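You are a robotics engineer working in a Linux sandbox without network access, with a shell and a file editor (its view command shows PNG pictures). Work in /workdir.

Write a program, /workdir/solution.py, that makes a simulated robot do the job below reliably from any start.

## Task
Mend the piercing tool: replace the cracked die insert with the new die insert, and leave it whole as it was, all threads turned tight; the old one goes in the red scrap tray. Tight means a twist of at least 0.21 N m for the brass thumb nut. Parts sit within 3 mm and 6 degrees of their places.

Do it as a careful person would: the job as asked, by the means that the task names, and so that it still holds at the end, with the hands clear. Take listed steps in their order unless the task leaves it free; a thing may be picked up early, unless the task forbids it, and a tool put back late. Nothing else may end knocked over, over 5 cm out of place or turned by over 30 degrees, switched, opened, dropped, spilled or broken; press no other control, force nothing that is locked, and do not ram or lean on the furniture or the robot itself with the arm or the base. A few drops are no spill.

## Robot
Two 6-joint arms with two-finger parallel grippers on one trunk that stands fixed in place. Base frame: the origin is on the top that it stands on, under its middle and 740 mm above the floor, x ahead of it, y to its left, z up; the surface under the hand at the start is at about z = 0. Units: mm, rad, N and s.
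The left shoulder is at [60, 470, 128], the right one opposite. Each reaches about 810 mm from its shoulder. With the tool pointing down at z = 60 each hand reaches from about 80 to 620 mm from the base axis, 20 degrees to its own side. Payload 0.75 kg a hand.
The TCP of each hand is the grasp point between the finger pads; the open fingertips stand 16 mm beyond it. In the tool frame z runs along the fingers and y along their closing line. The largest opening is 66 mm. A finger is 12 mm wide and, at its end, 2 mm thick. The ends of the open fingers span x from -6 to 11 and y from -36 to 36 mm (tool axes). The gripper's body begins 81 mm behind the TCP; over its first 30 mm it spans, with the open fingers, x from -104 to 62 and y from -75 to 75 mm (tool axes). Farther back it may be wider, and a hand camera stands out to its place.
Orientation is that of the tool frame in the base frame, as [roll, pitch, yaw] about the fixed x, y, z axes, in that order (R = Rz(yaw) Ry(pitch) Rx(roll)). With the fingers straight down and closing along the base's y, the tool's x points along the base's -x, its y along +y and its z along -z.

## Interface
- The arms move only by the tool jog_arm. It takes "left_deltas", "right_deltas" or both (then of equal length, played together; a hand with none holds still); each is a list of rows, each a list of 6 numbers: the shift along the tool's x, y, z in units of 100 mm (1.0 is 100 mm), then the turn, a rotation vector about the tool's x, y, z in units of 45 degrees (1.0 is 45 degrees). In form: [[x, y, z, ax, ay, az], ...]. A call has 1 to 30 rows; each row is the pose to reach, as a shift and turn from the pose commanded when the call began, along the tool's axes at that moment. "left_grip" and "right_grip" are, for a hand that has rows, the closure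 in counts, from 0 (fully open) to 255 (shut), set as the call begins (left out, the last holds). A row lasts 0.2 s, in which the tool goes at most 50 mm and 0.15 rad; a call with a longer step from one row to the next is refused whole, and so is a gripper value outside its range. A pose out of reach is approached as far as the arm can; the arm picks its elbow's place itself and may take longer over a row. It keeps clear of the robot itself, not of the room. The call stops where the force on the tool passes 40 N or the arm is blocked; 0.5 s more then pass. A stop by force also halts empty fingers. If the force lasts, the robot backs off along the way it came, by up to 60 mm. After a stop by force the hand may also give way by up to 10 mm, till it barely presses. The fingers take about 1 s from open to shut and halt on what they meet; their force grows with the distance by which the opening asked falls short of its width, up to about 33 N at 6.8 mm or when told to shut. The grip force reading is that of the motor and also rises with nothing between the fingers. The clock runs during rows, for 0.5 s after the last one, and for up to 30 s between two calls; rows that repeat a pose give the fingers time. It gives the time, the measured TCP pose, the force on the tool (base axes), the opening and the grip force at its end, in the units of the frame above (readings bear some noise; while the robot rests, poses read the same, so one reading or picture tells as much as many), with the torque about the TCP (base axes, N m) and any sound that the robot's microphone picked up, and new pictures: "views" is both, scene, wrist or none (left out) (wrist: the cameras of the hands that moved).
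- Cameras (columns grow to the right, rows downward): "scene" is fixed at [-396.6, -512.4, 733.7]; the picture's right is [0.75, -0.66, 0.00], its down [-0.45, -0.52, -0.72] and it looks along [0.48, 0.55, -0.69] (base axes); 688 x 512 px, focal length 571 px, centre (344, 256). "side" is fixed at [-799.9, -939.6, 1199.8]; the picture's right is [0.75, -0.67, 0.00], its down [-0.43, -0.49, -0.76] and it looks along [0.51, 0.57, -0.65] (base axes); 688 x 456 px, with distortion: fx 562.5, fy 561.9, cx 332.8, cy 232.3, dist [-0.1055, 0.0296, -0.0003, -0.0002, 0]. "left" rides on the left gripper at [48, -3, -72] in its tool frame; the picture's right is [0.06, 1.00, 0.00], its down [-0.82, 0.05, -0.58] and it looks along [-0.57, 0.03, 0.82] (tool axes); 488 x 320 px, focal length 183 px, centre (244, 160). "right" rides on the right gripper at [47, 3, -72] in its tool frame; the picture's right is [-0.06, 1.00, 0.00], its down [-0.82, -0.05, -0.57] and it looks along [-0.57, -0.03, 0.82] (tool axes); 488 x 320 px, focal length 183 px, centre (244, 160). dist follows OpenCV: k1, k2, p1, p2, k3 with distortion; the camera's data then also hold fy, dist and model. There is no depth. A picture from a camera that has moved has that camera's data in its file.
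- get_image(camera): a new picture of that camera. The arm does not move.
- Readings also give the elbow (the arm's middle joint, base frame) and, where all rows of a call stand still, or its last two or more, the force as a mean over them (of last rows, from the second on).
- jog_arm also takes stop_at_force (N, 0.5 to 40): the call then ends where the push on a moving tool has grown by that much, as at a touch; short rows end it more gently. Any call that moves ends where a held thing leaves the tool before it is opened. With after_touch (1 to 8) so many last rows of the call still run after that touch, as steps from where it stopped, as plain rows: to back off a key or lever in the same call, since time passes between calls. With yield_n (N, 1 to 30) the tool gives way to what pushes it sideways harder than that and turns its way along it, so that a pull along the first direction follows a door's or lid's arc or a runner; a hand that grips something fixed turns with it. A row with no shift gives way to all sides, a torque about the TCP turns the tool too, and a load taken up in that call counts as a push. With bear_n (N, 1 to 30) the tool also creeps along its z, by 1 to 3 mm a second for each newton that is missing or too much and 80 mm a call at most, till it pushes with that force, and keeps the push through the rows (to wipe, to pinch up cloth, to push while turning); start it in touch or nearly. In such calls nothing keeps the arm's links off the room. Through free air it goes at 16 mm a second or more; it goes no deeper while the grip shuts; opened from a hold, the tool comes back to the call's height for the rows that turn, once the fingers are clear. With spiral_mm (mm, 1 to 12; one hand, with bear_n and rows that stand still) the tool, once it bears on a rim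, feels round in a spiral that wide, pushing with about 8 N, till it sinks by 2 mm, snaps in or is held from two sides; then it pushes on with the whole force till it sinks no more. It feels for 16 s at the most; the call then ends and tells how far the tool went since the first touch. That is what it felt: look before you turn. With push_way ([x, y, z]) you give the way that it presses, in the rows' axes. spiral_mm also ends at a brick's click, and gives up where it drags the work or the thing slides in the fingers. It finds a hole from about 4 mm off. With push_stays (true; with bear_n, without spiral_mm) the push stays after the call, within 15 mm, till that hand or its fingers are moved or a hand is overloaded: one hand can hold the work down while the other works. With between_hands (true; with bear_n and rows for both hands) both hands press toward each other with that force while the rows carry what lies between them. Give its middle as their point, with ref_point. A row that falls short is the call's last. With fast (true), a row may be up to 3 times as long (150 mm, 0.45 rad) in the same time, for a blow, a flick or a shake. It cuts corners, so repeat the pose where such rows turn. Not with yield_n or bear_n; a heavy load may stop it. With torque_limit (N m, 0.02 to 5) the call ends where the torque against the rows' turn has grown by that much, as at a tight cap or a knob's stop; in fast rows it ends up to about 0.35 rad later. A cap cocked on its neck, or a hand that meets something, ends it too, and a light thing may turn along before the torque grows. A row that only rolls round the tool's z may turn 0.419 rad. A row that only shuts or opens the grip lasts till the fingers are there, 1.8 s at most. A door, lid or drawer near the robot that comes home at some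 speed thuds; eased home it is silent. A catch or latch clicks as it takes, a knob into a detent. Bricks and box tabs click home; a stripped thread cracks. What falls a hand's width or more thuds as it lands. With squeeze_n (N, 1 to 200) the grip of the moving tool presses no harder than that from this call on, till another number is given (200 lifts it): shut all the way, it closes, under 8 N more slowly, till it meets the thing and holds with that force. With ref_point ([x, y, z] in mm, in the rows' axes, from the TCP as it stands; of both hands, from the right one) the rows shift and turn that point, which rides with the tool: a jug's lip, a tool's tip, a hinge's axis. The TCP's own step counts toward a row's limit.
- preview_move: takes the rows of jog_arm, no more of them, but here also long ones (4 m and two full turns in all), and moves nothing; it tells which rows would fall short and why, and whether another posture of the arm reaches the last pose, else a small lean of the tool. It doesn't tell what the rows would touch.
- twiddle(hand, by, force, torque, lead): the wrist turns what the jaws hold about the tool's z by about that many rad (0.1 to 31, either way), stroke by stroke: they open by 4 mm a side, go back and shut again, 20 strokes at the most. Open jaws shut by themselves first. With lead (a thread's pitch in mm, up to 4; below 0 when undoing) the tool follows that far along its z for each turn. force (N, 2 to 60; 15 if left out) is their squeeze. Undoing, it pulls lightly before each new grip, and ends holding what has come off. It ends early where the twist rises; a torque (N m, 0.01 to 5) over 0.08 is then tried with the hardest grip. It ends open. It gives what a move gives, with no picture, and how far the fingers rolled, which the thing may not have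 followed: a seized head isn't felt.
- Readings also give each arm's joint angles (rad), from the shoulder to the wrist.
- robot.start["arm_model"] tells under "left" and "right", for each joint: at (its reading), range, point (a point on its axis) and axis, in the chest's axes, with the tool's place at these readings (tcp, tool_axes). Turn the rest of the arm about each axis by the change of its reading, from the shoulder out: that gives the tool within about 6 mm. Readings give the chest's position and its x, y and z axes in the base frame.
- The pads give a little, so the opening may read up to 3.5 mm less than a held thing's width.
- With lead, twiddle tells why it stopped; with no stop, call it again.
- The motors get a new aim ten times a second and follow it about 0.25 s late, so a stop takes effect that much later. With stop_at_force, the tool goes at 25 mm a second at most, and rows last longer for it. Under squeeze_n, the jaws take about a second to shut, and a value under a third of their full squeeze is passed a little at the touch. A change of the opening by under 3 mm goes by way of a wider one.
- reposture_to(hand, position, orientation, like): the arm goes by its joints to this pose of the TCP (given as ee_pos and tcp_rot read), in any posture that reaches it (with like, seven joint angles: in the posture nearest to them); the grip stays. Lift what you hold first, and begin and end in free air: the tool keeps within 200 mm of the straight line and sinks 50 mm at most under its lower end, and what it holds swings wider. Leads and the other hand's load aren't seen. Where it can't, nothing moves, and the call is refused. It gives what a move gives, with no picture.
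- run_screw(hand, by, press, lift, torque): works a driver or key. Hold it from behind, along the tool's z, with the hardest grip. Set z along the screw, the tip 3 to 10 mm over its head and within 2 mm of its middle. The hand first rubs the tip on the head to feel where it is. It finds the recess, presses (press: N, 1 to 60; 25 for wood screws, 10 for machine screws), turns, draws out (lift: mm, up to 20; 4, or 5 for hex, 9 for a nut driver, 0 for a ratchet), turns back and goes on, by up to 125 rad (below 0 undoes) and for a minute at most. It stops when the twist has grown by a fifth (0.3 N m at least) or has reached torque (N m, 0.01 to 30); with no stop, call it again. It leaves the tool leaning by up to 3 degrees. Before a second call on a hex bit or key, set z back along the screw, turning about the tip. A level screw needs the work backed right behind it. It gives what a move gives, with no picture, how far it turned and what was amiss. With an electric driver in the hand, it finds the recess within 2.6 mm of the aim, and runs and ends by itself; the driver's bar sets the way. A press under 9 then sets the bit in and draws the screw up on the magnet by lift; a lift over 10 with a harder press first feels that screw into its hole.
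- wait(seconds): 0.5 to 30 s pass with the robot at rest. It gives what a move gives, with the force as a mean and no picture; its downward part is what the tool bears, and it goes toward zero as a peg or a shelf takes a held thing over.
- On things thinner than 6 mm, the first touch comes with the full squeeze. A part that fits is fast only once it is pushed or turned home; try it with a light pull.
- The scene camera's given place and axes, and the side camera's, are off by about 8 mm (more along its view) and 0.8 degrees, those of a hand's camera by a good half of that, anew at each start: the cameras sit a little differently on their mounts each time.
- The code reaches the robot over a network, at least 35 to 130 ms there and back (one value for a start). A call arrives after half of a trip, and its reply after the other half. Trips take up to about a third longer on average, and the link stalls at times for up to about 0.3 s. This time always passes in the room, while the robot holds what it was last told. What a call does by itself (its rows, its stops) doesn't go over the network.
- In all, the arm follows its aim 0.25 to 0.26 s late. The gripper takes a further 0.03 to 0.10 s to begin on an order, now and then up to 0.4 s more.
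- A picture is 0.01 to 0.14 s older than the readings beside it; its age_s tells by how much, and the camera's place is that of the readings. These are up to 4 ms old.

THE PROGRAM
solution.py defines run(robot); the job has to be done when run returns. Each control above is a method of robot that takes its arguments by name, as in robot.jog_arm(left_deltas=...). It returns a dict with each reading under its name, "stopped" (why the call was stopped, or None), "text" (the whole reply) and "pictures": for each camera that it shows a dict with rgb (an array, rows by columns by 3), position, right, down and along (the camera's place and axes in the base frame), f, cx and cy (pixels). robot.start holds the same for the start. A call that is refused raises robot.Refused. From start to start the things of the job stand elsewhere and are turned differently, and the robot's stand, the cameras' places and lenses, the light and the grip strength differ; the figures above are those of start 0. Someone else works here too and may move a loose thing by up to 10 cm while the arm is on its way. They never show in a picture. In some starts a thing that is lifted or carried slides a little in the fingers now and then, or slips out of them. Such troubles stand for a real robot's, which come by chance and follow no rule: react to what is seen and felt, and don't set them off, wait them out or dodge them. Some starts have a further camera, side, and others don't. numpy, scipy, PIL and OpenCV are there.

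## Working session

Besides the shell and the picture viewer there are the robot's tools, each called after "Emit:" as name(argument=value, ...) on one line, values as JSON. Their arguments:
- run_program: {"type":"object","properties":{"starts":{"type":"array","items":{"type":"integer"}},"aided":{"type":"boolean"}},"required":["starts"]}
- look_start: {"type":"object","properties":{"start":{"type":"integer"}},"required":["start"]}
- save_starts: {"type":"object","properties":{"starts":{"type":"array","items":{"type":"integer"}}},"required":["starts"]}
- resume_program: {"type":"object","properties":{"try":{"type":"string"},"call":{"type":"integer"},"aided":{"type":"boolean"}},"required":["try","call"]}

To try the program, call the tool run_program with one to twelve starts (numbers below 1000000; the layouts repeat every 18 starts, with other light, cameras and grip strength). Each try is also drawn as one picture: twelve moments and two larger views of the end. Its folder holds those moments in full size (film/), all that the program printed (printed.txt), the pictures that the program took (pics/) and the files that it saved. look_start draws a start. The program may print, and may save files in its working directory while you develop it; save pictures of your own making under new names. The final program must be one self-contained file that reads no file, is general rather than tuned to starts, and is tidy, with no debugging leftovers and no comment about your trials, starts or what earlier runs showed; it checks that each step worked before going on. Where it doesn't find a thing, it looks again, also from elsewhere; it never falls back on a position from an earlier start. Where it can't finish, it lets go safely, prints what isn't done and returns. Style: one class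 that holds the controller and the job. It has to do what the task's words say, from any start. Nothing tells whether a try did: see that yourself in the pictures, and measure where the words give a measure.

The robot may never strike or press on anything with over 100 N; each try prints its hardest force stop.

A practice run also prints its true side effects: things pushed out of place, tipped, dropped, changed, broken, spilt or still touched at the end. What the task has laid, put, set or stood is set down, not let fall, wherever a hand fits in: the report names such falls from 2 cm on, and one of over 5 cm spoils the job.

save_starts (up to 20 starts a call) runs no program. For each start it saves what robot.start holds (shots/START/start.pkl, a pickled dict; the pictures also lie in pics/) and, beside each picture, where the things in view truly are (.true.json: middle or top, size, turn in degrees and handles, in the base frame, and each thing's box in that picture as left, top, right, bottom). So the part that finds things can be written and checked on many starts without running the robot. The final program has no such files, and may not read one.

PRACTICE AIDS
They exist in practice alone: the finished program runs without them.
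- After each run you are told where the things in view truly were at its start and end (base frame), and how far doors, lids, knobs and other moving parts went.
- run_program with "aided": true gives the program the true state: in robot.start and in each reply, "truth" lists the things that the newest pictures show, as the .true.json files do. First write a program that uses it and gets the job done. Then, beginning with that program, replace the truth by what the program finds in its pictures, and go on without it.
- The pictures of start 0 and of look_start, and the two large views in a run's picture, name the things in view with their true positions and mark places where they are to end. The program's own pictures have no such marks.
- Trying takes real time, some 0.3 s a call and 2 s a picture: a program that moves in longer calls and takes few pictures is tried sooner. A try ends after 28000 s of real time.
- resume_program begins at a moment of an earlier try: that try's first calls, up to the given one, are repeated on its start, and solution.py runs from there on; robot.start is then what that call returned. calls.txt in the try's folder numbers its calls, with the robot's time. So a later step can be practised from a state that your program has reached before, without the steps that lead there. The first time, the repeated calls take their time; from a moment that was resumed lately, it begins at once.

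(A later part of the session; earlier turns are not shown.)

```bash
cd /workdir; cat src/d_arm.py src/e_parts.py src/f_search.py
```

```text
# ---------------------------------------------------------------- arm kinematics

JOINTS = [0, 1, 3, 4, 5, 6]
ROW_UNITS = np.r_[[100.0] * 3, [np.pi / 4] * 3]


def make_chain(start, hand):
    model = start["arm_model"][hand]
    chest = np.round(start["chest position"])
    tcp = pose(model["tcp"] + chest)
    tcp[:3, :3] = Rotation.from_matrix(np.transpose(model["tool_axes"])).as_matrix()
    return Record(at=np.array(model["at"])[JOINTS], limits=np.array(model["range"])[JOINTS], tcp=tcp,
                  points=np.array(model["point"])[JOINTS] + chest, axes=unit(np.array(model["axis"])[JOINTS]))


def forward(chain, q):
    """Tool pose, Jacobian and the joints' places at the joint angles q."""
    T, points, axes = np.eye(4), np.zeros((6, 3)), np.zeros((6, 3))
    for j, (point, axis, angle) in enumerate(zip(chain.points, chain.axes, q - chain.at)):
        points[j], axes[j] = apply(T, point), T[:3, :3] @ axis
        step = pose(turn=axis * angle)
        step[:3, 3] = point - step[:3, :3] @ point
        T = T @ step
    T = T @ chain.tcp
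    return T, np.c_[np.cross(axes, T[:3, 3] - points), axes].T, points


def difference(goal, T):
    """Shift and turn, in base axes, that lead from T to the goal."""
    return np.r_[goal[:3, 3] - T[:3, 3], Rotation.from_matrix(goal[:3, :3] @ T[:3, :3].T).as_rotvec()]


def nudged(T, change):
    """The pose T after a shift and a turn about its origin, both in base axes."""
    out = pose(turn=change[3:]) @ T
    out[:3, 3] = T[:3, 3] + change[:3]
    return out


def solve_joints(chain, goal, q):
    """Joint angles near q that reach the goal, or None."""
    for _ in range(25):
        T, J, _ = forward(chain, q)
        step = np.linalg.lstsq(J, difference(goal, T), rcond=None)[0]
        q = q + step * min(1, 0.6 / max(np.abs(step).max(), 1e-9))
        if np.abs(step).max() < 2e-3:
            return q
    return None


# ---------------------------------------------------------------- the robot's body as balls (x, y, z, radius)

def rod(a, b, count):
    return np.linspace(a, b, count)


GRIPPER = np.r_[rod((0, -50, -101, 28), (0, 50, -101, 28), 5), rod((42, 0, -90, 22), (-85, 0, -104, 24), 6),
                rod((0, 0, -135, 45), (0, 0, -200, 40), 3)]
FINGER = np.r_[rod((5, 0, 11, 5), (3, 4, -12, 10), 4), rod((1, 9, -26, 15), (-5, 21, -65, 26), 3)]
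MAST = [cylinder(50, 0, 44.8), placed(cylinder(16, 15, 420), pose((0, 0, 91), (0, -0.32, 0))), cylinder(34, 45, 102)]
ARM_FOOT = [cylinder(107, 0, 20), cylinder(60, 20, 90), cylinder(48, 90, 155), box(130, 74, 0, 45, -135)]
FOOT_BERTH = join(*ARM_FOOT, cylinder(85, 20, 165))


def hand_balls(opening):
    return np.vstack([GRIPPER] + [np.c_[on_finger(FINGER[:, :3], side, opening), FINGER[:, 3]] for side in (-1, 1)])


def posture(chain, poses, balls):
    """For many hand poses at once: the balls of hand and arm, the elbow, the wrist's turn and the reach to spare."""
    shoulder, axes = chain.points[1], poses[:, :3, :3].swapaxes(1, 2)
    upper, fore, hand = norm(np.diff([*chain.points[[1, 2, 4]], chain.tcp[:3, 3]], axis=0))
    wrist = poses[:, :3, 3] - hand * axes[:, 2]
    span = norm(wrist - shoulder)
    out = unit((wrist - shoulder) * (1, 1, 0))
    rise = np.arcsin((wrist - shoulder)[:, 2] / span) + np.arccos(
        np.clip((upper ** 2 + span ** 2 - fore ** 2) / (2 * upper * span), -1, 1))
    elbow, knee = (shoulder + upper * (np.cos(a)[:, None] * out + np.outer(np.sin(a), UP)) for a in (rise, rise + 0.2))
    links = np.r_[rod(shoulder, knee, 11)[4:], rod(elbow, wrist, 9)[:-1]].swapaxes(0, 1)
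    back = np.einsum("nij,nj->in", axes, unit(elbow - wrist))
    turn = np.abs(np.arctan2(back[1], back[0]))
    spare = np.min([upper + fore - span, 100 * (chain.limits[4, 1] - np.arccos(-back[2])),
                    300 * (chain.limits[5, 1] - 0.25 - turn)], 0)
    return Record(centres=np.hstack([balls[:, :3] @ axes + poses[:, None, :3, 3], links]),
                  radii=np.r_[balls[:, 3], [24] * 7, 46, [30] * 7], elbow=elbow, turn=turn, spare=spare)


# ---------------------------------------------------------------- the things (origin under the middle)

PITCH = 1.25
THREAD = 7.0
STUDS = (-55.0, 55.0)
DOWELS = (-18.0, 18.0)
HEXAGON = 12.65 * np.c_[np.cos(np.arange(0.5, 6) * np.pi / 3), np.sin(np.arange(0.5, 6) * np.pi / 3)]
STUD = join(cylinder(11.05, 25, 47), cylinder(4.05, 47, 70.6), cylinder(3, 70.6, 73.2))
BASE = join(box(160, 89.5, 0, 23.5), hole(5.4, 25), *[placed(STUD, flat(x, 0)) for x in STUDS],
            *[box(22.4, 24.4, 0, 6, x) for x in (-91.2, 91.2)], *[hole(4.35, 9.4, x) for x in (-92.5, 92.5)])
INSERT = join(box(56, 36, 0, 18), hole(4.9, 18), *[hole(3, 18, x) for x in DOWELS])
PLATE = join(box(140, 36, 0, 12), hole(5.1, 12), *[hole(4.35, 12, x) for x in STUDS])
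NUT = join(cylinder(9, 0, 5.7), cylinder(14.6, 5.7, 15.1), hole(4.2, 16))
PUNCH = join(cylinder(4.5, 0, 15), cylinder(10.3, 15, 31.4), prism(HEXAGON, 31.4, 47.4))
HOLDER = join(box(50, 50, 0, 19.6), hole(6, 19.6))
TRAY = prism([(x * 64 + 11 * np.cos(a), y * 44 + 11 * np.sin(a))
              for k, (x, y) in enumerate([(1, 1), (-1, 1), (-1, -1), (1, -1)])
              for a in (k + np.array([0, 0.5, 1])) * np.pi / 2], 1, 29.5)
TRAY.solids = [np.r_[TRAY.solids[0], [cut]]
               for cut in ((1, 0, 0, -72), (-1, 0, 0, -72), (0, 1, 0, -52), (0, -1, 0, -52), (0, 0, 1, 4))]

# The leaflet leans on its stand and shows eight blue drawings (place on the sheet, height, darkness).
LEAFLET = placed(prism([(-96, 0), (96, 0), (37, 265)], -210, 210), flat(0, 0, 0, np.pi / 2) @ pose(turn=(np.pi / 2, 0, 0)))
DRAWINGS = [(-143, 202, 40, 1.1), (-43, 187, 42, 0.45), (53, 177, 76, 0.45), (157, 195, 66, 0.5),
            (-150, 49, 52, 0.45), (-50, 51, 54, 0.45), (52, 70, 52, 1.1), (155, 67, 44, 1.1)]
SHEET = np.mgrid[-200:201:10, 10:241:10, 0:1].reshape(3, -1).T
INK = sum(darkness * np.exp(-norm((SHEET[:, :2] - (x, y)) @ [[1, 0.25], [0, 1]] / (44, height / 2)) ** 4)
          for x, y, height, darkness in DRAWINGS)
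INK_SPOTS = apply(pose((0, -96, 2), (1.107, 0, 0)), SHEET)

# Lower and upper bounds of warmth, greenness and brightness.
BLUE = ((-3, -0.4, -2.2), (-0.3, 0.4, 0.1))
PALE_BLUE = ((-3, -0.25, -2.2), (-0.14, 0.2, 0.1))
RED = ((0.5, -2, -2), (4, -0.2, 0.1))
BRASS = ((0.3, 0.02, -2), (4, 1.5, 0.5))
BROWN = ((0.1, -0.4, -2.2), (1.2, 0.1, -0.2))
SLATE = ((-0.3, -0.2, -1.8), (0.12, 0.05, -0.2))
DARK = ((-0.3, -0.2, -3), (0.2, 0.15, -0.45))
BLACK = ((-0.15, -0.2, -4), (0.3, 0.2, -0.85))
STEEL = ((-0.25, -0.12, -0.85), (0.12, 0.12, 0.6))
PAPER = ((-0.15, -0.15, -0.8), (0.25, 0.15, 0.5))


def make_thing(name, shape, colour, folds, **handling):
    return Record(name=name, shape=shape, colour=colour, symmetry=2 * np.pi / folds, height=shape.edges[:, 2].max(),
                  T=None, sure=False, seated=False, host=None, failures=[], **handling)


def make_parts():
    """Each part with its seat in the tool, the pins that guide it there over its lead, and how it is gripped."""
    punch = make_thing("punch", PUNCH, STEEL, 6, seat=flat(0, 0, 44), lead=15, pins=(0,), fits=(0,),
                       grip=45.5, width=22, grasps=range(30, 360, 60), weight=1.0)
    nuts = [make_thing(which + " thumb nut", NUT, BRASS, 360, seat=flat(x, 0, 59), lead=7, pins=(0,),
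                       fits=range(0, 360, 30), grip=18.5, width=28, grasps=range(0, 360, 30), weight=0.6,
                       rise=0.0, engaged=THREAD + 1.4)
            for which, x in zip(("first", "second"), STUDS)]
    plate = make_thing("stripper plate", PLATE, SLATE, 2, seat=flat(0, 0, 47), lead=26, pins=STUDS, fits=(0,),
                       grip=18, width=36, grasps=(0, 180), weight=4.6)
    old, new = (make_thing(which + " die insert", INSERT, colour, 2, seat=flat(0, 0, 25), lead=9, pins=DOWELS,
                           fits=(0, 180), grip=20, width=36, grasps=(0, 180), weight=2.7)
                for which, colour in (("cracked", BROWN), ("new", STEEL)))
    return punch, nuts, plate, old, new


# ---------------------------------------------------------------- finding things on the table

def shades(view):
    """Warmth, greenness and brightness of each pixel, as logarithms and against the table's white."""
    logs = np.log(view.image + 6)
    light = logs.mean(2)
    logs -= np.median(logs[~view.masked & (light >= np.median(light[~view.masked]))], 0)
    return logs @ np.float32([[1, -0.5, 1 / 3], [0, 1, 1 / 3], [-1, -0.5, 1 / 3]])


def from_above(view, image, grid, z):
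    points = apply(inv(view.T), np.dstack([*grid, np.full(grid[0].shape, z)]))
    uv = project(view, points)
    return sample(image, uv), in_sight(view, uv) & (points[..., 2] > 8)


def edge_field(image, valid):
    """Edge strength and doubled direction as a complex number, so that clutter cancels out."""
    slope = cv2.Sobel(image, cv2.CV_32F, 1, 0, scale=0.125) + 1j * cv2.Sobel(image, cv2.CV_32F, 0, 1, scale=0.125)
    field = (slope ** 2).sum(2) * cv2.erode(valid.astype(np.uint8), None)
    field = field / (np.abs(field) + 60)
    return cv2.GaussianBlur(field.real, (0, 0), 0.8), cv2.GaussianBlur(field.imag, (0, 0), 0.8)


def peaks_of(field, floor, count):
    peaks = np.argwhere((field == cv2.dilate(field, np.ones((9, 9), np.uint8))) & (field > floor))
    return peaks[np.argsort(-field[tuple(peaks.T)])[:count]]


def colour_share(view, thing, T):
    """The share of the thing's picture, at T in the camera frame, that has its colour."""
    mask = np.zeros(view.masked.shape, np.uint8)
    uv = np.clip(project(view, apply(T, thing.shape.edges[::3, :3])), -2000, 2000)
    cv2.fillConvexPoly(mask, cv2.convexHull(np.round(uv).astype(np.int32)), 1)
    inside = (cv2.erode(mask, None) > 0) & ~view.masked
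    return (cv2.inRange(shades(view), *thing.colour)[inside] > 0).sum() / (inside.sum() + 1)


def search(view, thing, centre, radius, blockers=(), count=6):
    """Places within the radius where the thing may lie on the table, the likeliest first."""
    shape = thing.shape
    size = norm(shape.edges[:, :2]).max()
    cell = max(size / 30, radius / 250, 0.7 * norm(view.T[:3, 3] - (*centre, 0)) / view.f)
    pad = int(size / cell) + 2
    steps = np.arange(-int(radius / cell) - pad, int(radius / cell) + pad + 1) * cell
    grid, span = np.meshgrid(centre[0] + steps, centre[1] + steps), len(steps) - 2 * pad
    blur = 0.4 * cell * view.f / norm(view.T[:3, 3] - (*centre, 0))
    image = cv2.GaussianBlur(view.image, (0, 0), blur)
    level = shape.edges[np.abs(shape.edges[:, 5]) < 0.1]
    level = level[::1 + len(level) // 200]
    fields = {z: edge_field(*from_above(view, image, grid, z)) for z in np.unique(level[:, 2].round())}
    best, best_yaw = np.zeros((span, span), np.float32), np.zeros((span, span))
    for yaw in np.arange(0, thing.symmetry, 2.5 * cell / size):
        seen = level[~hidden(shape.solids, apply(inv(flat(*centre, 0, yaw)), view.T[:3, 3]), level[:, :3], -0.05)]
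        spots = (apply(flat(0, 0, 0, yaw), seen[:, :3])[:, :2] / cell).round().astype(int) + pad
        total = np.zeros_like(best)
        for (col, row), z, slant in zip(spots, seen[:, 2].round(), 2 * (np.arctan2(seen[:, 4], seen[:, 3]) + yaw)):
            for field, weight in zip(fields[z], (np.cos(slant), np.sin(slant))):
                total -= np.float32(weight / len(seen)) * field[row:row + span, col:col + span]
        best_yaw[total > best] = yaw
        best = np.maximum(best, total)
    tint, valid = from_above(view, cv2.inRange(shades(view), *thing.colour), grid, np.median(level[:, 2]))
    tint = cv2.blur(np.float32(tint > 0) * valid, (pad, pad)) / (cv2.blur(np.float32(valid), (pad, pad)) + 0.01)
    best *= np.minimum(tint / 0.3, 1)[pad:-pad, pad:-pad]
    places = []
    for row, col in peaks_of(best, 0.03, count):
        T = inv(view.T) @ flat(grid[0][0, col + pad], grid[1][row + pad, 0], 0, best_yaw[row, col])
        found = fit(view, shape, T, T, (8, 8, 0.012 * norm(T[:3, 3]), 0.012, 0.012, 0.2), blockers)
        found.rough, found.tint = best[row, col], colour_share(view, thing, found.T)
        found.merit = found.score * min(found.tint / 0.35, 1)
        found.T = view.T @ found.T
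        places.append(found)
    return sorted(places, key=lambda place: -place.merit)


def search_leaflet(view, cell=12, radius=720):
    """The pose in which the leaflet's drawings best match the picture, and how well they do."""
    tones = shades(view)
    blue = cv2.GaussianBlur(np.float32(cv2.inRange(tones, *PALE_BLUE) > 0), (0, 0), 1.5)
    black = cv2.dilate(np.float32(cv2.inRange(tones, *BLACK) > 0), np.ones((5, 5), np.uint8))
    traits = np.dstack([cv2.GaussianBlur(-tones[..., 2], (0, 0), 1.5), blue, black])

    def match(place):
        T = inv(view.T) @ flat(*place[:2], 0, place[2] / 150)
        points = apply(T, INK_SPOTS)
        uv = project(view, points)
        found = sample(traits, uv[None])[0]
        seen = in_sight(view, uv) & (points[:, 2] > 30) & ((found[:, 2] < 0.5) | (INK > 0.6))
        if seen.mean() < 0.2 or (inv(T)[:3, 3] - INK_SPOTS[0]) @ (0, -2, 1) < 50:
            return 0.0
        by_shade, by_colour, _ = unit((found[seen] - found[seen].mean(0)).T) @ unit(INK[seen] - INK[seen].mean())
        return by_shade * np.clip(by_colour / 0.4, 0, 1) * seen.mean() ** 0.2

    weights = (INK > 0.35) / (INK > 0.35).sum() - (INK < 0.02) / (INK < 0.02).sum()
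    spots, weights = INK_SPOTS[weights != 0][::5], weights[weights != 0][::5]
    pad, span = 240 // cell, 2 * radius // cell + 1
    steps = (np.arange(span + 2 * pad) - pad) * cell - radius
    layers = {z: np.multiply(*from_above(view, blue, np.meshgrid(steps, steps), z)) for z in set(spots[:, 2])}
    places = [(0, 0, 0)]
    for yaw in np.arange(0, 360, 6) * DEG:
        cells = (apply(flat(0, 0, 0, yaw), spots)[:, :2] / cell).round().astype(int) + pad
        total = sum(np.float32(weight) * layers[z][row:row + span, col:col + span]
                    for (col, row), z, weight in zip(cells, spots[:, 2], weights))
        places += [(steps[col + pad], steps[row + pad], 150 * yaw) for row, col in peaks_of(total, 0.02, 12)]
    best = min((minimize(lambda place: -match(place), begin, method="Nelder-Mead",
                         options=dict(initial_simplex=begin + 10 * np.eye(4, 3), xatol=0.5, fatol=0.01))
                for begin in sorted(places, key=match)[-6:]), key=lambda result: result.fun)
    return Record(merit=-best.fun, T=flat(*best.x[:2], 0, best.x[2] / 150))
```

```bash
cd /workdir; cat src/g_control.py src/h_plan.py
```

```text
# ---------------------------------------------------------------- controller and job

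FINGERS_DOWN = pose(turn=(np.pi, 0, 0))
PAD = np.array([4.0, 0.0, 9.0])
WIDE_OPEN = 66.0
DEAD_BAND = np.array([1.8, 1.2, 1.1, 2.2, 2.6, 2.6]) / 1000
LEAST_TURN = np.array([0.5, 1.8, 0.8, 1.0, 0.8, 2.0]) / 1000
JOINT_GIVE = np.array([0, 4.0, 2.0, 0, 0, 0]) / 1e6
ARM_WEIGHT = 10.5
ARM_FRICTION = 9.2
POSE_SPREAD = np.r_[[0.025, 0.012, 0.012, 0.05, 0.025, 0.08], [0.4] * 3, [0.004] * 3, [7.0, 7.0, 2.0]]
DRIFT_SPREAD = np.r_[[0.5] * 3, [0.003] * 3]
MOUNT_SPREAD = [3, 3, 6, 0.005, 0.005, 0.005]
CAMERA_SPREAD = [6, 6, 10, 0.012, 0.012, 0.012]
MARGIN = 25.0
ELBOW_ROOM = 20.0
TIGHT = 0.4


def hand_at(x, y, z, yaw):
    """Fingers down, the tool's x (the camera's side) toward the yaw."""
    return flat(x, y, z, yaw) @ FINGERS_DOWN


def raised(T, height):
    return shifted(T, height * UP)


class Mender:
    """Does the job. InterruptedError means that a step has to be tried again, RuntimeError that it can't be done."""

    def __init__(self, robot):
        self.robot = robot
        self.arms = [self.make_arm(name) for name in ("left", "right")]
        self.note(robot.start)
        self.cameras = [name for name in robot.start["pictures"] if name not in ("left", "right")]
        self.tool = make_thing("piercing tool", BASE, BLUE, 2)
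        self.holder = make_thing("punch holder", HOLDER, DARK, 4)
        self.tray = make_thing("scrap tray", TRAY, RED, 2)
        self.leaflet = make_thing("leaflet", LEAFLET, PAPER, 1, merit=0.65, wanted=True)
        self.punch, self.nuts, self.plate, self.old, self.new = make_parts()
        self.parts = [self.punch, *self.nuts, self.plate, self.old, self.new]
        self.things = [self.tool, self.holder, self.tray, self.leaflet, *self.parts]
        for part in self.parts[:-1]:
            part.host = self.tool
            self.set_seated(part, True)

    def make_arm(self, name):
        chain = make_chain(self.robot.start, name)
        spread = np.r_[POSE_SPREAD, DRIFT_SPREAD]
        mount = inv(self.reading(self.robot.start, name)) @ make_view(self.robot.start["pictures"][name]).T
        return Record(name=name, chain=chain, shoulder=chain.points[1], read=chain.tcp, slack=np.zeros(6),
                      errors=np.zeros(len(spread)), doubt=np.diag(spread ** 2), nominal=mount, mount=mount,
                      mounts=[], load=None, located=False, resting=False)

    # ------------------------------------------------------------ where the hands and the things are

    @staticmethod
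    def reading(reply, name):
        turn = Rotation.from_euler("xyz", reply[name + "_tcp_rot"])
        return pose(reply[name + "_ee_pos"], turn.as_rotvec())

    def note(self, reply):
        for arm in self.arms:
            read = self.reading(reply, arm.name)
            travel = norm(difference(read, arm.read) * (1, 1, 1, 60, 60, 60))
            keep = np.r_[np.ones(len(POSE_SPREAD)), np.full(6, np.exp(-travel / 80))]
            arm.errors = arm.errors * keep
            arm.doubt = arm.doubt * np.outer(keep, keep) + np.diag(
                (1 - keep ** 2) * np.r_[POSE_SPREAD, DRIFT_SPREAD] ** 2)
            angles = np.array(reply[arm.name + "_joint angles"])[JOINTS]
            exact = solve_joints(arm.chain, read, angles)
            arm.read, arm.q = read, angles if exact is None else exact
            arm.opening = reply[arm.name + "_opening"]
            arm.twist = -read[:3, 2] @ reply[arm.name + "_moment"]
        return reply

    def error_map(self, arm, q):
        """How joint offsets, the camera's mount, the stand and drift put the hand off its reading."""
        T, J, _ = forward(arm.chain, q)
        return np.c_[J, np.kron(np.eye(2), T[:3, :3]), np.eye(6)[:, :3], np.eye(6)]

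    def tcp(self, arm):
        """Where the hand truly is."""
        return nudged(arm.read, self.error_map(arm, arm.q) @ arm.errors)

    def place_of(self, thing):
        for arm in self.arms:
            if arm.load is thing:
                return self.tcp(arm) @ thing.in_hand
        return self.tool.T @ thing.seat if thing.seated else thing.T

    def set_seated(self, part, seated):
        part.seated = seated
        self.tool.shape = join(BASE, *[placed(one.shape, one.seat) for one in self.parts if one.seated])
        self.tool.height = self.tool.shape.edges[:, 2].max()

    def others(self, *left_out):
        """The things with a known place of their own."""
        return [thing for thing in self.things
                if thing.T is not None and not thing.seated and all(thing is not one for one in left_out)]

    # ------------------------------------------------------------ moving

    def wrist_turn(self, arm, T):
        home = arm.shoulder - T[:3, 3]
        return wrap(yaw_of(T) - np.arctan2(home[1], home[0]))

    def path(self, arm, corners, step):
        """Poses along straight lines, turning the way that keeps the wrist within its range."""
        poses = corners[:1]
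        for start, goal in zip(corners, corners[1:]):
            turn = wrap(yaw_of(goal) - yaw_of(start))
            turn += 2 * np.pi * round((self.wrist_turn(arm, goal) - self.wrist_turn(arm, start) - turn) / (2 * np.pi))
            lean = six(inv(start) @ flat(0, 0, 0, -turn) @ goal)[3:]
            change = np.r_[goal[:3, 3] - start[:3, 3], 0, 0, turn]
            n = int(np.ceil(1.25 * max(norm(change[:3]) / step, np.hypot(turn, norm(lean)) / 0.11, 0.1)))
            shares = np.arange(1, n + 1) / n
            poses += [nudged(start @ pose(turn=lean * share), change * share)
                      for share in shares * (1 + 3 * shares - 2 * shares ** 2) / 2]
        return poses

    def give(self, arm, q):
        """The angles by which the joints sag under the arm and its load, and within which friction holds them."""
        lever, load = -forward(arm.chain, q)[1][2] * JOINT_GIVE, arm.load.weight if arm.load else 0
        return Record(sag=lever * (ARM_WEIGHT + load), band=DEAD_BAND + np.abs(lever) * (ARM_FRICTION + 0.3 * load))

    def commanded(self, arm):
        return forward(arm.chain, arm.q + arm.slack - self.give(arm, arm.q).sag)[0]

    def take_load(self, arm, part):
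        before = self.give(arm, arm.q).sag
        if arm.load:
            arm.load.T = self.place_of(arm.load)
        arm.load = part
        arm.slack = arm.slack + self.give(arm, arm.q).sag - before

    def joints_for(self, arm, goal, q):
        """The joint readings at which the true hand is at the goal, or as near as the arm's length lets it."""
        aim = nudged(goal, -self.error_map(arm, q) @ arm.errors)
        wrist = apply(aim @ inv(arm.chain.tcp), arm.chain.points[4]) - arm.shoulder
        length = norm(np.diff(arm.chain.points[[1, 2, 4]], axis=0)).sum()
        angles = solve_joints(arm.chain, shifted(aim, unit(wrist) * min(length - 2 - norm(wrist), 0)), q)
        if angles is None:
            raise InterruptedError("the %s arm can't take a pose" % arm.name)
        return angles

    def follow(self, arm, path, opening=None, touching=False):
        """Lead the true hand along the poses, feeding each joint's friction forward and easing off at the end."""
        q, led, turned_at, way = arm.q, arm.q, arm.q, np.zeros(6)
        give = self.give(arm, q)
        slack, aims = np.clip(arm.slack, -give.band, give.band), [q + arm.slack - give.sag]
        for goal in path:
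            q = self.joints_for(arm, goal, q)
            give = self.give(arm, q)
            turns = (np.abs(q - led) > LEAST_TURN) & (np.sign(q - led) != way)
            turned_at, way = np.where(turns, led, turned_at), np.where(turns, np.sign(q - led), way)
            slack = np.where(way != 0, way * give.band, slack)
            led = np.where((q - led) * way > 0, q, led)
            aims.extend(np.linspace(aims[-1], led + slack - give.sag, 2 + turns[1])[1:])
        eased = slack * ((1, 0, 0, 1, 0, 1) if touching else 1)
        aims = aims[1:] + [aims[-1]] * 3 + [aims[-1] - eased]
        while aims:
            back, count = inv(self.commanded(arm)), len(aims) if len(aims) <= 30 else 22
            reply = self.jog(arm, [six(back @ forward(arm.chain, aim)[0]) for aim in aims[:count]], opening)
            aims = aims[count:]
            if reply["stopped"]:
                raise InterruptedError("the %s arm was stopped: %s" % (arm.name, reply["stopped"]))
        if not touching:
            trust = np.interp((arm.q - turned_at) * way, (0, 0.003, 0.02, 0.1), (0, 0.4, 0.5, 0.7))
            ahead = np.clip(arm.slack + eased, -1.2 * give.band - 0.002, 1.2 * give.band + 0.002)
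            arm.slack = trust * slack + (1 - trust) * ahead - eased

    def jog(self, arm, rows, opening=None, **options):
        """Play rows (mm, rad), keep track of how far the command lies ahead of the joints, and watch the load."""
        commanded = self.commanded(arm) @ pose(rows[-1][:3], rows[-1][3:])
        options[arm.name + "_deltas"] = (np.array(rows) / ROW_UNITS).tolist()
        if opening is not None:
            options[arm.name + "_grip"] = int(round(255 * (1 - min(opening / WIDE_OPEN, 1))))
        reply = self.note(self.robot.jog_arm(**options))
        aim = solve_joints(arm.chain, commanded, arm.q)
        reset = reply["stopped"] or aim is None or "out of reach" in reply["text"]
        arm.slack = np.zeros(6) if reset else aim - arm.q + self.give(arm, arm.q).sag
        arm.resting = False
        part = arm.load
        if part and arm.opening < part.width / 2:
            self.take_load(arm, None)
            part.sure = False
            raise InterruptedError("the %s slipped out of the fingers" % part.name)
        return reply

    def move(self, arm, *goals, step=8.0, **options):
        self.follow(arm, self.path(arm, [self.tcp(arm), *goals], step)[1:], **options)

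    def settle(self, arm, goal):
        for within in (0.9, 0.9, 1.3, 1.8):
            if norm(difference(goal, self.tcp(arm)) * (1, 1, 0.6, 25, 25, 25)) > within:
                self.move(arm, goal, step=4)

    def relax(self, arm):
        """Stop pressing: bring the command back to where the hand is."""
        self.jog(arm, [six(inv(self.commanded(arm)) @ forward(arm.chain, arm.q)[0])] * 2)

    def grip(self, arm, opening):
        self.jog(arm, np.zeros((3, 6)), opening)

    def roll(self, arm, angle, sink=0.0, step=0.41, **options):
        count = int(np.ceil(abs(angle) / step)) or 1
        return self.jog(arm, np.outer(np.arange(1, count + 1) / count, (0, 0, sink, 0, 0, angle)), **options)

    def push(self, arm, goal, way, within):
        """Go up (way 1) or down (-1) to a goal that may lie beyond a touch, and wiggle where the hand sticks.

        Returns by how much it falls short."""
        self.move(arm, goal, step=2, touching=True)
        if way * (goal - self.tcp(arm))[2, 3] > within:
            self.follow(arm, [shifted(goal, 1.4 * side) for side in ROUND] + [goal], touching=True)
        return way * (goal - self.tcp(arm))[2, 3]

    # ------------------------------------------------------------ keeping clear

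    def balls(self, opening, part=None, in_hand=None):
        points = apply(in_hand, part.shape.edges[::7, :3]) if part else np.zeros((0, 3))
        return np.r_[hand_balls(opening), np.c_[points, np.zeros(len(points))]]

    def present_balls(self, arm):
        return self.balls(arm.opening, arm.load, arm.load.in_hand) if arm.load else self.balls(WIDE_OPEN)

    def room(self, arm, poses, balls, left_out=()):
        """The arm's posture at each pose, its gap to all things and how far its elbow sticks out behind the stand."""
        body = posture(arm.chain, np.array(poses), balls)
        unseen = [thing.height for thing in self.things if thing.T is None and not thing.seated
                  and (thing is not self.leaflet or thing.wanted)]
        gaps = body.centres[..., 2] - max(unseen, default=-MARGIN)
        obstacles = [(thing.shape, thing.T) for thing in self.others(arm.load, *left_out)]
        for shape, T in obstacles + [(join(*MAST), np.eye(4)), (FOOT_BERTH, flat(*arm.shoulder[:2]))]:
            points = apply(inv(T), body.centres)
            corners = shape.edges[:, :3]
            near = norm(points - np.clip(points, corners.min(0), corners.max(0))) - body.radii < MARGIN
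            for planes in shape.solids:
                gaps[near] = np.minimum(gaps[near], (points[near] @ planes[:, :3].T - planes[:, 3]).max(-1))
        body.gap = np.minimum((gaps - body.radii).min(1), MARGIN)
        body.behind = np.maximum(np.abs(body.elbow[:, 1]) - abs(arm.shoulder[1]) - ELBOW_ROOM, 0)
        return body

    def comfort(self, arm, poses, balls, left_out=(), lifts=(0,)):
        """How well the arm can be at each pose and the given heights above it; below zero it can't."""
        body = self.room(arm, [raised(T, lift) for lift in lifts for T in poses], balls, left_out)
        merit = 100 + body.gap - 0.4 * body.behind - 0.1 * np.maximum(60 - body.spare, 0) - body.turn
        return np.where((body.gap > -2) & (body.spare > 4), merit, -1).reshape(len(lifts), -1).min(0)

    def travel(self, arm, goal):
        """Go to the goal by the shortest of many ways that keeps clear of everything."""
        start, balls = self.tcp(arm), self.present_balls(arm)
        across = unit(np.cross(UP, goal[:3, 3] - start[:3, 3]))
        ways = [[]]
        for z in (65, 85, 105, 125, 150, 180, 220, 270, 315):
            a, b = raised(start, z - start[2, 3]), raised(goal, z - goal[2, 3])
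            between = self.path(arm, [a, b], 40)
            ways += [[a], [b], [a, b]]
            for middle in (shifted(between[len(between) // 2], side * across) for side in (-140, -60, 60, 140)):
                ways += [[middle], [a, middle], [middle, b], [a, middle, b]]
        ways.sort(key=lambda way: norm(np.diff(np.array([start, *way, goal])[:, :3, 3], axis=0)).sum())
        best = Record(fault=np.inf)
        for way in ways:
            poses = np.array(self.path(arm, [start, *way, goal], 16))
            body = self.room(arm, poses, balls)
            wanted = np.min([body.gap[end] + 0.15 * norm(poses[:, :3, 3] - poses[end, :3, 3]) for end in (0, -1)], 0)
            fault = ((np.minimum(wanted, MARGIN) - body.gap).max() + body.behind.max() - body.behind[[0, -1]].max()
                     + 5 * max(min(2, body.spare[0]) - body.spare.min(), 0))
            if fault < best.fault - 1:
                best = Record(fault=fault, way=way, body=body)
            if fault < 3:
                break
        if best.body.gap.min() < min(0, *best.body.gap[[0, -1]]) - 3:
            raise InterruptedError("the %s arm has no clear way" % arm.name)
        self.move(arm, *best.way, goal, step=12 if best.body.behind.max() > 5 else 30,
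                  opening=None if arm.load else WIDE_OPEN)

    def rest(self, arm):
        """Take an arm out of the other's way."""
        if not arm.resting:
            bearings = -np.sign(arm.shoulder[1]) * np.array([12, 25]) * DEG
            poses = [flat(*arm.shoulder[:2], 0, bearing) @ hand_at(reach, 0, z, np.pi)
                     for z in (190, 315) for reach in (310, 260) for bearing in bearings]
            self.travel(arm, poses[np.argmax(self.comfort(arm, poses, self.present_balls(arm)).round())])
            arm.resting = True

    def use(self, arm):
        for other in self.arms:
            if other is not arm:
                self.rest(other)
        if self.tool.sure and not arm.located and not self.visit(self.tool, [arm]):
            raise InterruptedError("the %s hand's camera doesn't find the tool" % arm.name)
```

```bash
cd /workdir; cat src/i_see.py
```

```text
    # ------------------------------------------------------------ seeing

    def mask_robot(self, view, arms):
        shapes = MAST + [placed(shape, flat(*arm.shoulder[:2])) for shape in ARM_FOOT for arm in self.arms]
        for shape in shapes:
            cover(view, apply(inv(view.T), shape.edges[::4, :3]))
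        for arm in arms:
            body = posture(arm.chain, self.tcp(arm)[None], hand_balls(arm.opening))
            for centre, radius in zip(apply(inv(view.T), body.centres[0]), body.radii):
                cover(view, centre + radius * ROUND)

    def fixed_view(self, picture):
        """A picture of a fixed camera, whose aim is corrected on the robot's mast."""
        view = make_view(picture)
        found = register(view, join(*MAST), inv(view.T), np.eye(4), CAMERA_SPREAD, reach=25)
        if found.score > 0.65 and found.support > 60:
            view.T = inv(found.T)
        self.mask_robot(view, self.arms)
        view.field = ((200, 0), 500)
        return view

    def fixed_views(self):
        for name in self.cameras:
            yield self.fixed_view(self.robot.get_image(camera=name)["pictures"][name])

    def hand_view(self, arm, picture):
        """A picture of a hand's camera; the first ones tell from the open fingers how it sits on the hand."""
        view = make_view(picture)
        if len(arm.mounts) < 5 and arm.opening > 60:
            found = fit(view, finger_shape(arm.opening), inv(arm.nominal), np.eye(4), MOUNT_SPREAD,
                        reaches=(24, 16, 10, 6, 4, 2, 1.5))
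            if found.score > 0.75:
                arm.mounts.append(six(inv(found.T @ arm.nominal)))
                arm.mount = arm.nominal @ pose(*np.median(arm.mounts, 0).reshape(2, 3))
        view.T = self.tcp(arm) @ arm.mount
        view.field = (view.T[:2, 3] + 0.5 * view.T[2, 3] * view.T[:2, 2], 1.3 * view.T[2, 3])
        mask_fingers(view, arm.mount, arm.opening)
        self.mask_robot(view, [other for other in self.arms if other is not arm])
        return view

    def blockers(self, view, thing):
        return [(other.shape, inv(view.T) @ self.place_of(other)) for other in self.others(thing) if other.sure]

    def look(self, arm):
        """Take a picture with a hand's camera; where it shows the tool, it tells the hand's true pose."""
        view = self.hand_view(arm, self.robot.get_image(camera=arm.name)["pictures"][arm.name])
        view.located = False
        if self.tool.T is not None:
            hand, H = self.tcp(arm), self.error_map(arm, arm.q)
            spread = 2.5 * np.sqrt(np.diag(H @ arm.doubt @ H.T)) + 2 * DRIFT_SPREAD
            found = register(view, self.tool.shape, inv(view.T) @ self.tool.T, inv(view.T) @ pose(hand[:3, 3]),
                             spread, self.blockers(view, self.tool), 20 if arm.located else 45)
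            view.found = found
            if found.score > 0.6 and found.support > 90:
                noise = np.linalg.inv(min(found.support / 300, 1) ** 2 * 0.3 * found.info + np.diag(0.01 / spread ** 2))
                gain = arm.doubt @ H.T @ np.linalg.inv(H @ arm.doubt @ H.T + noise + np.diag(DRIFT_SPREAD ** 2) / 10)
                view.miss = difference(self.tool.T @ inv(arm.mount @ found.T), hand)
                arm.errors = arm.errors + gain @ view.miss
                arm.doubt = arm.doubt - gain @ H @ arm.doubt
                view.T = self.tcp(arm) @ arm.mount
                view.located = arm.located = True
        return view

    def measure(self, view, thing):
        """Correct a thing's place from a near picture. Returns whether it shows the thing about there."""
        T = inv(view.T) @ thing.T
        spread = (10, 10, 3, 0.004, 0.004, min(0.15, thing.symmetry / 8))
        found = register(view, thing.shape, T, T, spread, self.blockers(view, thing), 30)
        view.measured = found
        if found.score < 0.6 or found.support < 25:
            return False
        thing.T = upright(view.T @ found.T)
        return True

    def inspect(self, arm):
        """Look how the load sits in the fingers, and whether it has slid in them."""
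        view, part, back = self.look(arm), arm.load, inv(arm.mount)
        steady, slid = (register(view, part.shape, back @ part.in_hand, back @ pose(PAD), spread)
                        for spread in ((1.5, 0.5, 0.6, 0.004, 0.006, 0.01), (4, 0.7, 4, 0.004, 0.12, 0.01)))
        found = slid if slid.score > steady.score + 0.04 else steady
        view.held = found
        if found.score > 0.5:
            part.in_hand = arm.mount @ found.T
        return view

    def spot_leaflet(self, view, weight=1.0):
        found = search_leaflet(view)
        if found.merit * weight > self.leaflet.merit:
            self.leaflet.merit, self.leaflet.T = found.merit * weight, found.T

    def sightings(self, view, thing):
        """The places in a view where the thing seems to lie and no other is known to."""
        for found in search(view, thing, *view.field, self.blockers(view, thing)):
            T = inv(view.T) @ upright(raised(found.T, -found.T[2, 3]))
            T = view.T @ fit(view, thing.shape, T, T, (20, 20, 0.1, 0.001, 0.001, 0.1), begin=inv(view.T) @ found.T).T
            middle = apply(T, [(0, 0, thing.height / 2)])
            taken = any(hidden(other.shape.solids, apply(inv(other.T), T[:3, 3]), apply(inv(other.T), middle), 5)[0]
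                        for other in self.others(thing))
            if found.merit > 0.5 and found.support > 10 and not taken:
                yield Record(merit=found.merit, T=upright(T))

    def free_arms(self):
        return [arm for arm in self.arms if arm.load] or self.arms

    def visit(self, thing, arms):
        """Look at a thing from near by, from two sides if need be. Returns whether it is there."""
        seen_from = None
        for _ in range(2):
            offers = []
            for arm in arms:
                poses = np.array([hand_at(thing.T[0, 3] + x, thing.T[1, 3] + y, thing.height + z, yaw * DEG)
                                  for x in range(-80, 81, 40) for y in range(-80, 81, 40) for z in (50, 85)
                                  for yaw in range(0, 360, 45)])
                sight = unit(np.array([apply(inv(T @ arm.mount), thing.T[:3, 3]) for T in poses]))
                merit = self.comfort(arm, poses, self.present_balls(arm) + (0, 0, 0, 10))
                merit += (merit > 0) * (0.05 * poses[:, 2, 3] - 40 * norm(sight - (0, -0.26, 0.966)))
                if seen_from is not None:
                    merit += (merit > 0) * 10 * norm(poses[:, :3, 0] - seen_from[:3, 0])
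                offers.append((merit.max(), poses[merit.argmax()], arm))
            merit, seen_from, arm = max(offers, key=lambda offer: offer[0])
            if merit < 0:
                return False
            if thing is not self.tool or not thing.sure:
                self.use(arm)
            self.travel(arm, seen_from)
            view = self.look(arm)
            if view.located if thing is self.tool else self.measure(view, thing):
                return True
        return False

    def roam(self, near=None):
        """Pictures from all over the table, those near a given place first."""
        stops = [(arm, flat(*arm.shoulder[:2], 0, -np.sign(arm.shoulder[1]) * bearing * DEG) @ hand_at(reach, 0, 0, np.pi))
                 for arm in self.free_arms() for bearing in (25, 55, 85, 110) for reach in (270, 430)]
        if near is not None:
            stops.sort(key=lambda stop: norm((stop[1] - near)[:2, 3]))
        for arm, T in stops:
            poses = [raised(T, z) @ flat(0, 0, 0, turn) for z in (190, 140, 315) for turn in (0, -1.2, 1.2)]
            balls = self.present_balls(arm)
            body = self.room(arm, poses, balls)
            clear = (body.gap > 0.8 * MARGIN) & (body.behind == 0) & (body.spare > 4)
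            if clear.any():
                self.use(arm)
                self.travel(arm, poses[clear.argmax()])
                yield self.look(arm)

    def locate(self, thing, views=None):
        """Find a thing: first in the fixed cameras' pictures, then from the hands; make sure of it from near by."""
        last, tried, thing.T = thing.T, [], None
        for group in itertools.chain([views or list(self.fixed_views())], ([view] for view in self.roam(last))):
            found = [one for view in group for one in self.sightings(view, thing)]
            for one in sorted(found, key=lambda one: -one.merit)[:4]:
                if all(norm((one.T - T)[:2, 3]) > 10 for T in tried):
                    tried.append(one.T)
                    thing.T = one.T
                    thing.sure = self.visit(thing, self.free_arms())
                    if thing.sure:
                        return
                    thing.T = None
        raise RuntimeError("the %s is nowhere to be seen" % thing.name)

    def survey(self):
        pictures = self.robot.start["pictures"]
        views = [self.fixed_view(pictures[name]) for name in self.cameras]
        for view in views:
            self.spot_leaflet(view, 1.02)
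        for arm in self.arms:
            self.spot_leaflet(self.hand_view(arm, pictures[arm.name]), 0.93)
        for arm in self.arms:
            self.rest(arm)
        for view in self.fixed_views():
            views.append(view)
            self.spot_leaflet(view, 1.02)
        self.leaflet.wanted = False
        for thing in (self.tool, self.tray, self.holder, self.new):
            self.locate(thing, views)
        for part in self.parts:
            part.sure = True
```

```bash
cd /workdir; cat src/j_job.py
```

```text
    # ------------------------------------------------------------ handling parts

    def places(self, part, host):
        """Where a part may be put on a host (None for the table), the better places first, and its lead there."""
        if host is self.tool:
            seat = raised(part.seat, THREAD * (part.shape is NUT))
            return [host.T @ seat @ flat(0, 0, 0, turn * DEG) for turn in part.fits], part.lead
        if host is self.holder:
            return [host.T @ flat(0, 0, 5, turn * DEG) for turn in range(0, 360, 30)], part.lead
        if host is self.tray:
            return [host.T @ flat(x, 0, 4, turn * DEG) for x in (0, -20, 20) for turn in range(0, 360, 45)], 0
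        spots = [(x, y) for x in range(-150, 151, 25) for y in range(-135, 136, 15) if abs(x) > 110 or abs(y) > 70]
        spots.sort(key=lambda spot: norm(spot - part.seat[:2, 3]))
        turns = range(0, 360, 90)
        return [self.tool.T @ flat(x, y, 0, turn * DEG) for x, y in spots for turn in turns], 0

    def best_place(self, arm, part, in_hand, host, hand_over=False):
        places, lead = self.places(part, host)
        poses = [T @ inv(in_hand) for T in places]
        balls = self.balls(part.width + 14, part, in_hand)
        merit = self.comfort(arm, poses, balls, (part, host), (0, max(lead + 10, 25) if lead else 40))
        for other in self.arms:
            if hand_over and other is not arm:
                turned = [T @ flat(0, 0, 0, np.pi) for T in poses]
                merit = np.minimum(merit, np.maximum(*[self.comfort(other, one, balls, (part,), (0, 40))
                                                       for one in (poses, turned)]))
        if host is None:
            merit -= 0.08 * (merit > 0) * norm(np.array(places)[:, :2, 3] - apply(self.tool.T, part.seat[:3, 3])[:2])
        return Record(merit=merit.max(), T=places[merit.argmax()], lead=lead)

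    def best_grasp(self, part, host):
        """The arm and grasp that suit both where the part is and where it is to go, or else where it is."""
        leans = (0,) if part.host else (0, -15, 15, -30, 30)
        offers = []
        for arm, turn in itertools.product(self.arms, part.grasps):
            plumb = hand_at(0, 0, part.grip, turn * DEG)
            grasps = [plumb @ pose(PAD, (0, lean * DEG, 0)) @ pose(-PAD) for lean in leans]
            merits = self.comfort(arm, [self.place_of(part) @ grasp for grasp in grasps], self.balls(part.width + 14),
                                  (part, part.host), (0, 25))
            there = self.best_place(arm, part, inv(plumb), host).merit if host and merits.max() > 0 else 1
            offers += [Record(merit=merit + there - 2 * arm.resting - 4 * abs(lean) ** 0.4
                              - 15 * part.failures.count((arm.name, turn, lean)),
                              arm=arm, grasp=grasp, key=(arm.name, turn, lean), direct=there > 0 and not lean)
                       for lean, grasp, merit in zip(leans, grasps, merits) if merit > 0]
        if not offers:
            raise RuntimeError("no hand can get at the %s" % part.name)
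        return max(offers, key=lambda offer: offer.merit)

    def above(self, arm, T, height):
        """The pose that high over T, or as high as the arm reaches."""
        poses = np.array([raised(T, h) for h in np.linspace(height, 0, 12)])
        return poses[np.argmax(posture(arm.chain, poses, GRIPPER).spare > 4)]

    def pick(self, part, offer):
        arm, grasp = offer.arm, offer.grasp
        self.use(arm)
        for height in (45, 22):
            before = self.place_of(part)
            if height == 45:
                self.travel(arm, self.above(arm, before @ grasp, height))
            else:
                self.move(arm, raised(before @ grasp, height), opening=part.width + 14)
            view = self.look(arm)
            if not part.seated:
                part.sure = self.measure(view, part)
                if not part.sure or norm((part.T - before)[:2, 3]) > 15:
                    raise InterruptedError("the %s isn't where it was" % part.name)
        part.T = self.place_of(part)
        goal = part.T @ grasp
        part.failures.append(offer.key)
        self.move(arm, raised(goal, 4), step=6)
        self.settle(arm, goal)
        if norm((goal - self.tcp(arm))[:3, 3]) > 4:
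            raise InterruptedError("the hand doesn't get down to the %s" % part.name)
        self.grip(arm, 0)
        if abs(arm.opening + 1 - part.width) > 3.5:
            part.sure = False
            raise InterruptedError("the fingers missed the %s" % part.name)
        part.in_hand = inv(grasp)
        part.in_hand[[0, 2], 3] = (inv(self.tcp(arm)) @ part.T)[[0, 2], 3]
        self.set_seated(part, False)
        self.take_load(arm, part)
        self.lift(arm, part.lead if part.host in (self.tool, self.holder) else 0)
        part.failures.clear()

    def lift(self, arm, lead):
        part, start = arm.load, self.tcp(arm)
        for height in np.arange(9, lead + 10, 8) if lead else ():
            if self.push(arm, raised(start, height), 1, 4.5) > 6.8:
                self.push(arm, start, -1, 2)
                self.let_go(arm)
                part.engaged = PITCH
                raise InterruptedError("the %s sticks" % part.name)
        part.host = None
        self.move(arm, self.above(arm, start, lead + 22 if lead else 42))
        self.inspect(arm)

    def let_go(self, arm):
        part = arm.load
        self.take_load(arm, None)
        self.relax(arm)
        self.grip(arm, part.width + 14)
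        self.move(arm, self.above(arm, self.tcp(arm), 42))

    def put(self, arm, host, hand_over=False):
        part = arm.load
        for _ in range(3):
            place = self.best_place(arm, part, part.in_hand, host, hand_over)
            if place.merit < 0:
                raise InterruptedError("there is no room to put the %s" % part.name)
            self.travel(arm, self.above(arm, place.T @ inv(part.in_hand), place.lead + 22 if place.lead else 42))
            view = self.inspect(arm)
            if host in (None, self.tool):
                break
            before = host.T
            if not self.measure(view, host):
                self.locate(host)
            elif norm((host.T - before)[:2, 3]) < 6:
                place.T = host.T @ inv(before) @ place.T
                break
        else:
            raise InterruptedError("the %s keeps moving" % host.name)
        if place.lead:
            self.mate(arm, host, inv(host.T) @ place.T)
        else:
            self.set_down(arm, place.T)
        part.host = host
        self.let_go(arm)
        part.T = upright(part.T)
        part.sure = self.measure(self.look(arm), part)

    def set_down(self, arm, place):
        goal = place @ inv(arm.load.in_hand)
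        self.move(arm, raised(goal, 8))
        for depth in (1, 4.5, 8, 11.5):
            self.move(arm, raised(goal, -depth), step=2.5, touching=True)
            if (self.tcp(arm) - goal)[2, 3] + depth > 1.8:
                return

    def mate(self, arm, host, seat):
        """Line the load up over its pins by sight, and lower it in steps, lightly, till it sits."""
        part = arm.load
        pins = np.outer(part.pins, (1, 0, 0))

        def hand(height, offset):
            return host.T @ seat @ pose(offset + height * UP) @ inv(part.in_hand)

        def misses():
            return apply(inv(host.T @ seat) @ self.place_of(part), pins) - pins

        for offset in np.r_[np.zeros((2, 3)), 1.2 * ROUND[::4]]:
            for gap in (13, 7):
                self.move(arm, hand(part.lead + gap, offset), step=4)
                view = self.inspect(arm)
                if host is not self.tool:
                    self.measure(view, host)
            for gap in (4.5, 3.5, 2.8, 2.2, 1.8):
                self.move(arm, hand(part.lead + gap, offset), step=2)
                if norm((misses() - offset)[:, :2]).max() < 0.55:
                    break
            start = raised(self.tcp(arm), -misses()[:, 2].mean())
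            outward = unit((start[:3, 3] - arm.shoulder) * (1, 1, 0))
            start = shifted(start, outward * (outward @ (hand(0, offset) - start)[:3, 3]))
            for height in (*np.arange(part.lead - 4, 0, -5), -3):
                self.push(arm, raised(start, height), -1, 1.8 - min(height, 0))
                if height == part.lead - 4 and len(pins) > 1:
                    self.inspect(arm)
                if misses()[:, 2].max() > max(height, 0) + 2.3:
                    break
            else:
                return
            self.move(arm, raised(self.tcp(arm), part.lead + 4 - misses()[:, 2].min()), step=3, touching=True)
        raise InterruptedError("the %s doesn't go into its place" % part.name)

    def recover(self):
        """After a mishap: put down what a hand still holds, or else open it and draw it back."""
        for arm in self.arms:
            if not arm.resting:
                if not arm.load:
                    self.grip(arm, min(arm.opening + 14, WIDE_OPEN))
                hand = self.tcp(arm)
                self.move(arm, self.above(arm, hand, np.clip(125 - hand[2, 3], 5, 42)))
                if arm.load:
                    self.put(arm, self.holder if arm.load is self.punch else None)

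    def bring(self, part, host):
        """Take a part to a host, or to the table; if no grasp will do for both ends, by way of the table."""
        for _ in range(3):
            if not part.sure:
                self.locate(part)
            if part.shape is NUT and part.engaged > 0:
                self.screw(part, -1)
            offer = self.best_grasp(part, host)
            self.pick(part, offer)
            self.put(offer.arm, host if offer.direct else None, not offer.direct)
            if part.sure and part.host is host:
                self.set_seated(part, host is self.tool and part.shape is not NUT)
                return
        raise InterruptedError("the %s didn't get to its place" % part.name)

    # ------------------------------------------------------------ turning the nuts

    def best_strokes(self, nut):
        """The arm and the range of its wrist's turns that best reach round a nut."""
        turns, offers = np.arange(-150, 151, 15) * DEG, []
        for arm in self.arms:
            merit = self.comfort(arm, [self.at_nut(arm, nut, 0, turn) for turn in turns], self.balls(nut.width + 14),
                                 (nut, self.tool), (0, 25))
            offers += [(merit[first:last + 1].min() + 0.5 * (last - first), arm, turns[first], turns[last])
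                       for first in range(len(turns)) for last in range(first + 6, min(first + 18, len(turns)))
                       if merit[first:last + 1].min() > 0]
        if not offers:
            raise RuntimeError("no hand can turn the %s" % nut.name)
        return max(offers, key=lambda offer: offer[0])[1:]

    def at_nut(self, arm, nut, height, turn):
        x, y, z = apply(self.tool.T, nut.seat[:3, 3])
        return hand_at(x, y, z + height + nut.grip, np.arctan2(arm.shoulder[1] - y, arm.shoulder[0] - x) + turn)

    def gauge_nut(self, arm, nut):
        """Correct how far a nut has risen above its seat by what the open hand's camera sees."""
        nut.T = self.tool.T @ raised(nut.seat, nut.rise)
        view = self.look(arm)
        T = inv(view.T) @ nut.T
        found = fit(view, NUT, T, T, (0.2, 0.2, 3, 0.002, 0.002, 0.002), self.blockers(view, nut))
        view.measured = found
        nut.rise += found.change[2] * (found.score > 0.6)

    def screw(self, nut, way):
        """Turn a nut, stroke by stroke, down till it is tight (way 1) or up till it is free (way -1)."""
        arm, low, high = self.best_strokes(nut)
        first, turned = high if way > 0 else low, 0.0
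        self.use(arm)
        self.travel(arm, self.above(arm, self.at_nut(arm, nut, nut.rise, first), 42))
        self.look(arm)
        self.set_seated(nut, False)
        self.move(arm, self.at_nut(arm, nut, nut.rise + 5, first), step=6, opening=nut.width + 14)
        while turned < 2.5 * THREAD:
            self.gauge_nut(arm, nut)
            if way < 0 and nut.engaged < 0 and nut.rise > THREAD - 0.8:
                nut.rise, nut.T = THREAD, self.tool.T @ raised(nut.seat, THREAD)
                break
            self.settle(arm, self.at_nut(arm, nut, nut.rise, first))
            self.grip(arm, 0)
            if way > 0 and nut.rise > THREAD - 0.8:
                self.move(arm, raised(self.tcp(arm), -1.5), touching=True)
            step, angle = (0.07, min(high - low - 0.8, 2)) if way > 0 and nut.rise < 1.6 else (0.35, high - low)
            snug = self.roll(arm, way * angle, way * angle * PITCH / (2 * np.pi), step,
                             torque_limit=0.18 if way > 0 else 1.5)["stopped"]
            self.set_seated(nut, way > 0 and snug and nut.rise < 2 and self.tighten(arm))
            self.relax(arm)
            self.grip(arm, nut.width + 14)
            if nut.seated:
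                break
            back = self.wrist_turn(arm, self.tcp(arm)) - first
            self.roll(arm, back)
            nut.rise = np.clip(nut.rise + back * PITCH / (2 * np.pi), 0, THREAD)
            turned += angle * PITCH / (2 * np.pi)
            nut.engaged += way * angle * PITCH / (2 * np.pi)
        else:
            raise RuntimeError("the %s doesn't turn %s" % (nut.name, "tight" if way > 0 else "free"))
        self.move(arm, self.above(arm, self.tcp(arm), 42))

    def tighten(self, arm):
        """Turn on in small steps till the twist is well above what counts as tight."""
        for _ in range(32):
            self.roll(arm, 0.025)
            if arm.twist > TIGHT:
                return True
        return False

    # ------------------------------------------------------------ the job

    def steps(self):
        yield "find the tool, the tray, the holder and the new insert", self.survey
        yield "take the punch out", self.bring, self.punch, self.holder
        for nut in self.nuts:
            yield "take off the " + nut.name, self.bring, nut, None
        yield "take the stripper plate off", self.bring, self.plate, None
        yield "put the cracked insert in the scrap tray", self.bring, self.old, self.tray
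        for part in (self.new, self.plate, *self.nuts, self.punch):
            yield "fit the " + part.name, self.bring, part, self.tool
            if part.shape is NUT:
                yield "tighten the " + part.name, self.screw, part, 1
        yield "draw the hands back", self.withdraw

    def withdraw(self):
        for arm in self.arms:
            self.rest(arm)

    def persist(self, step, *arguments):
        """Do a step; where it fails, put things right and try it again."""
        for attempt in range(8):
            try:
                if attempt:
                    self.recover()
                return step(*arguments)
            except (InterruptedError, self.robot.Refused) as trouble:
                print("Trying again: %s." % trouble)
        raise RuntimeError("a step keeps failing")

    def work(self):
        steps = list(self.steps())
        try:
            while steps:
                self.persist(*steps[0][1:])
                steps.pop(0)
        except RuntimeError as trouble:
            print("Stopped, because %s. Not done: %s." % (trouble, "; ".join(step[0] for step in steps)))
            for step in (self.recover, self.withdraw):
                with contextlib.suppress(RuntimeError):
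                    self.persist(step)
```

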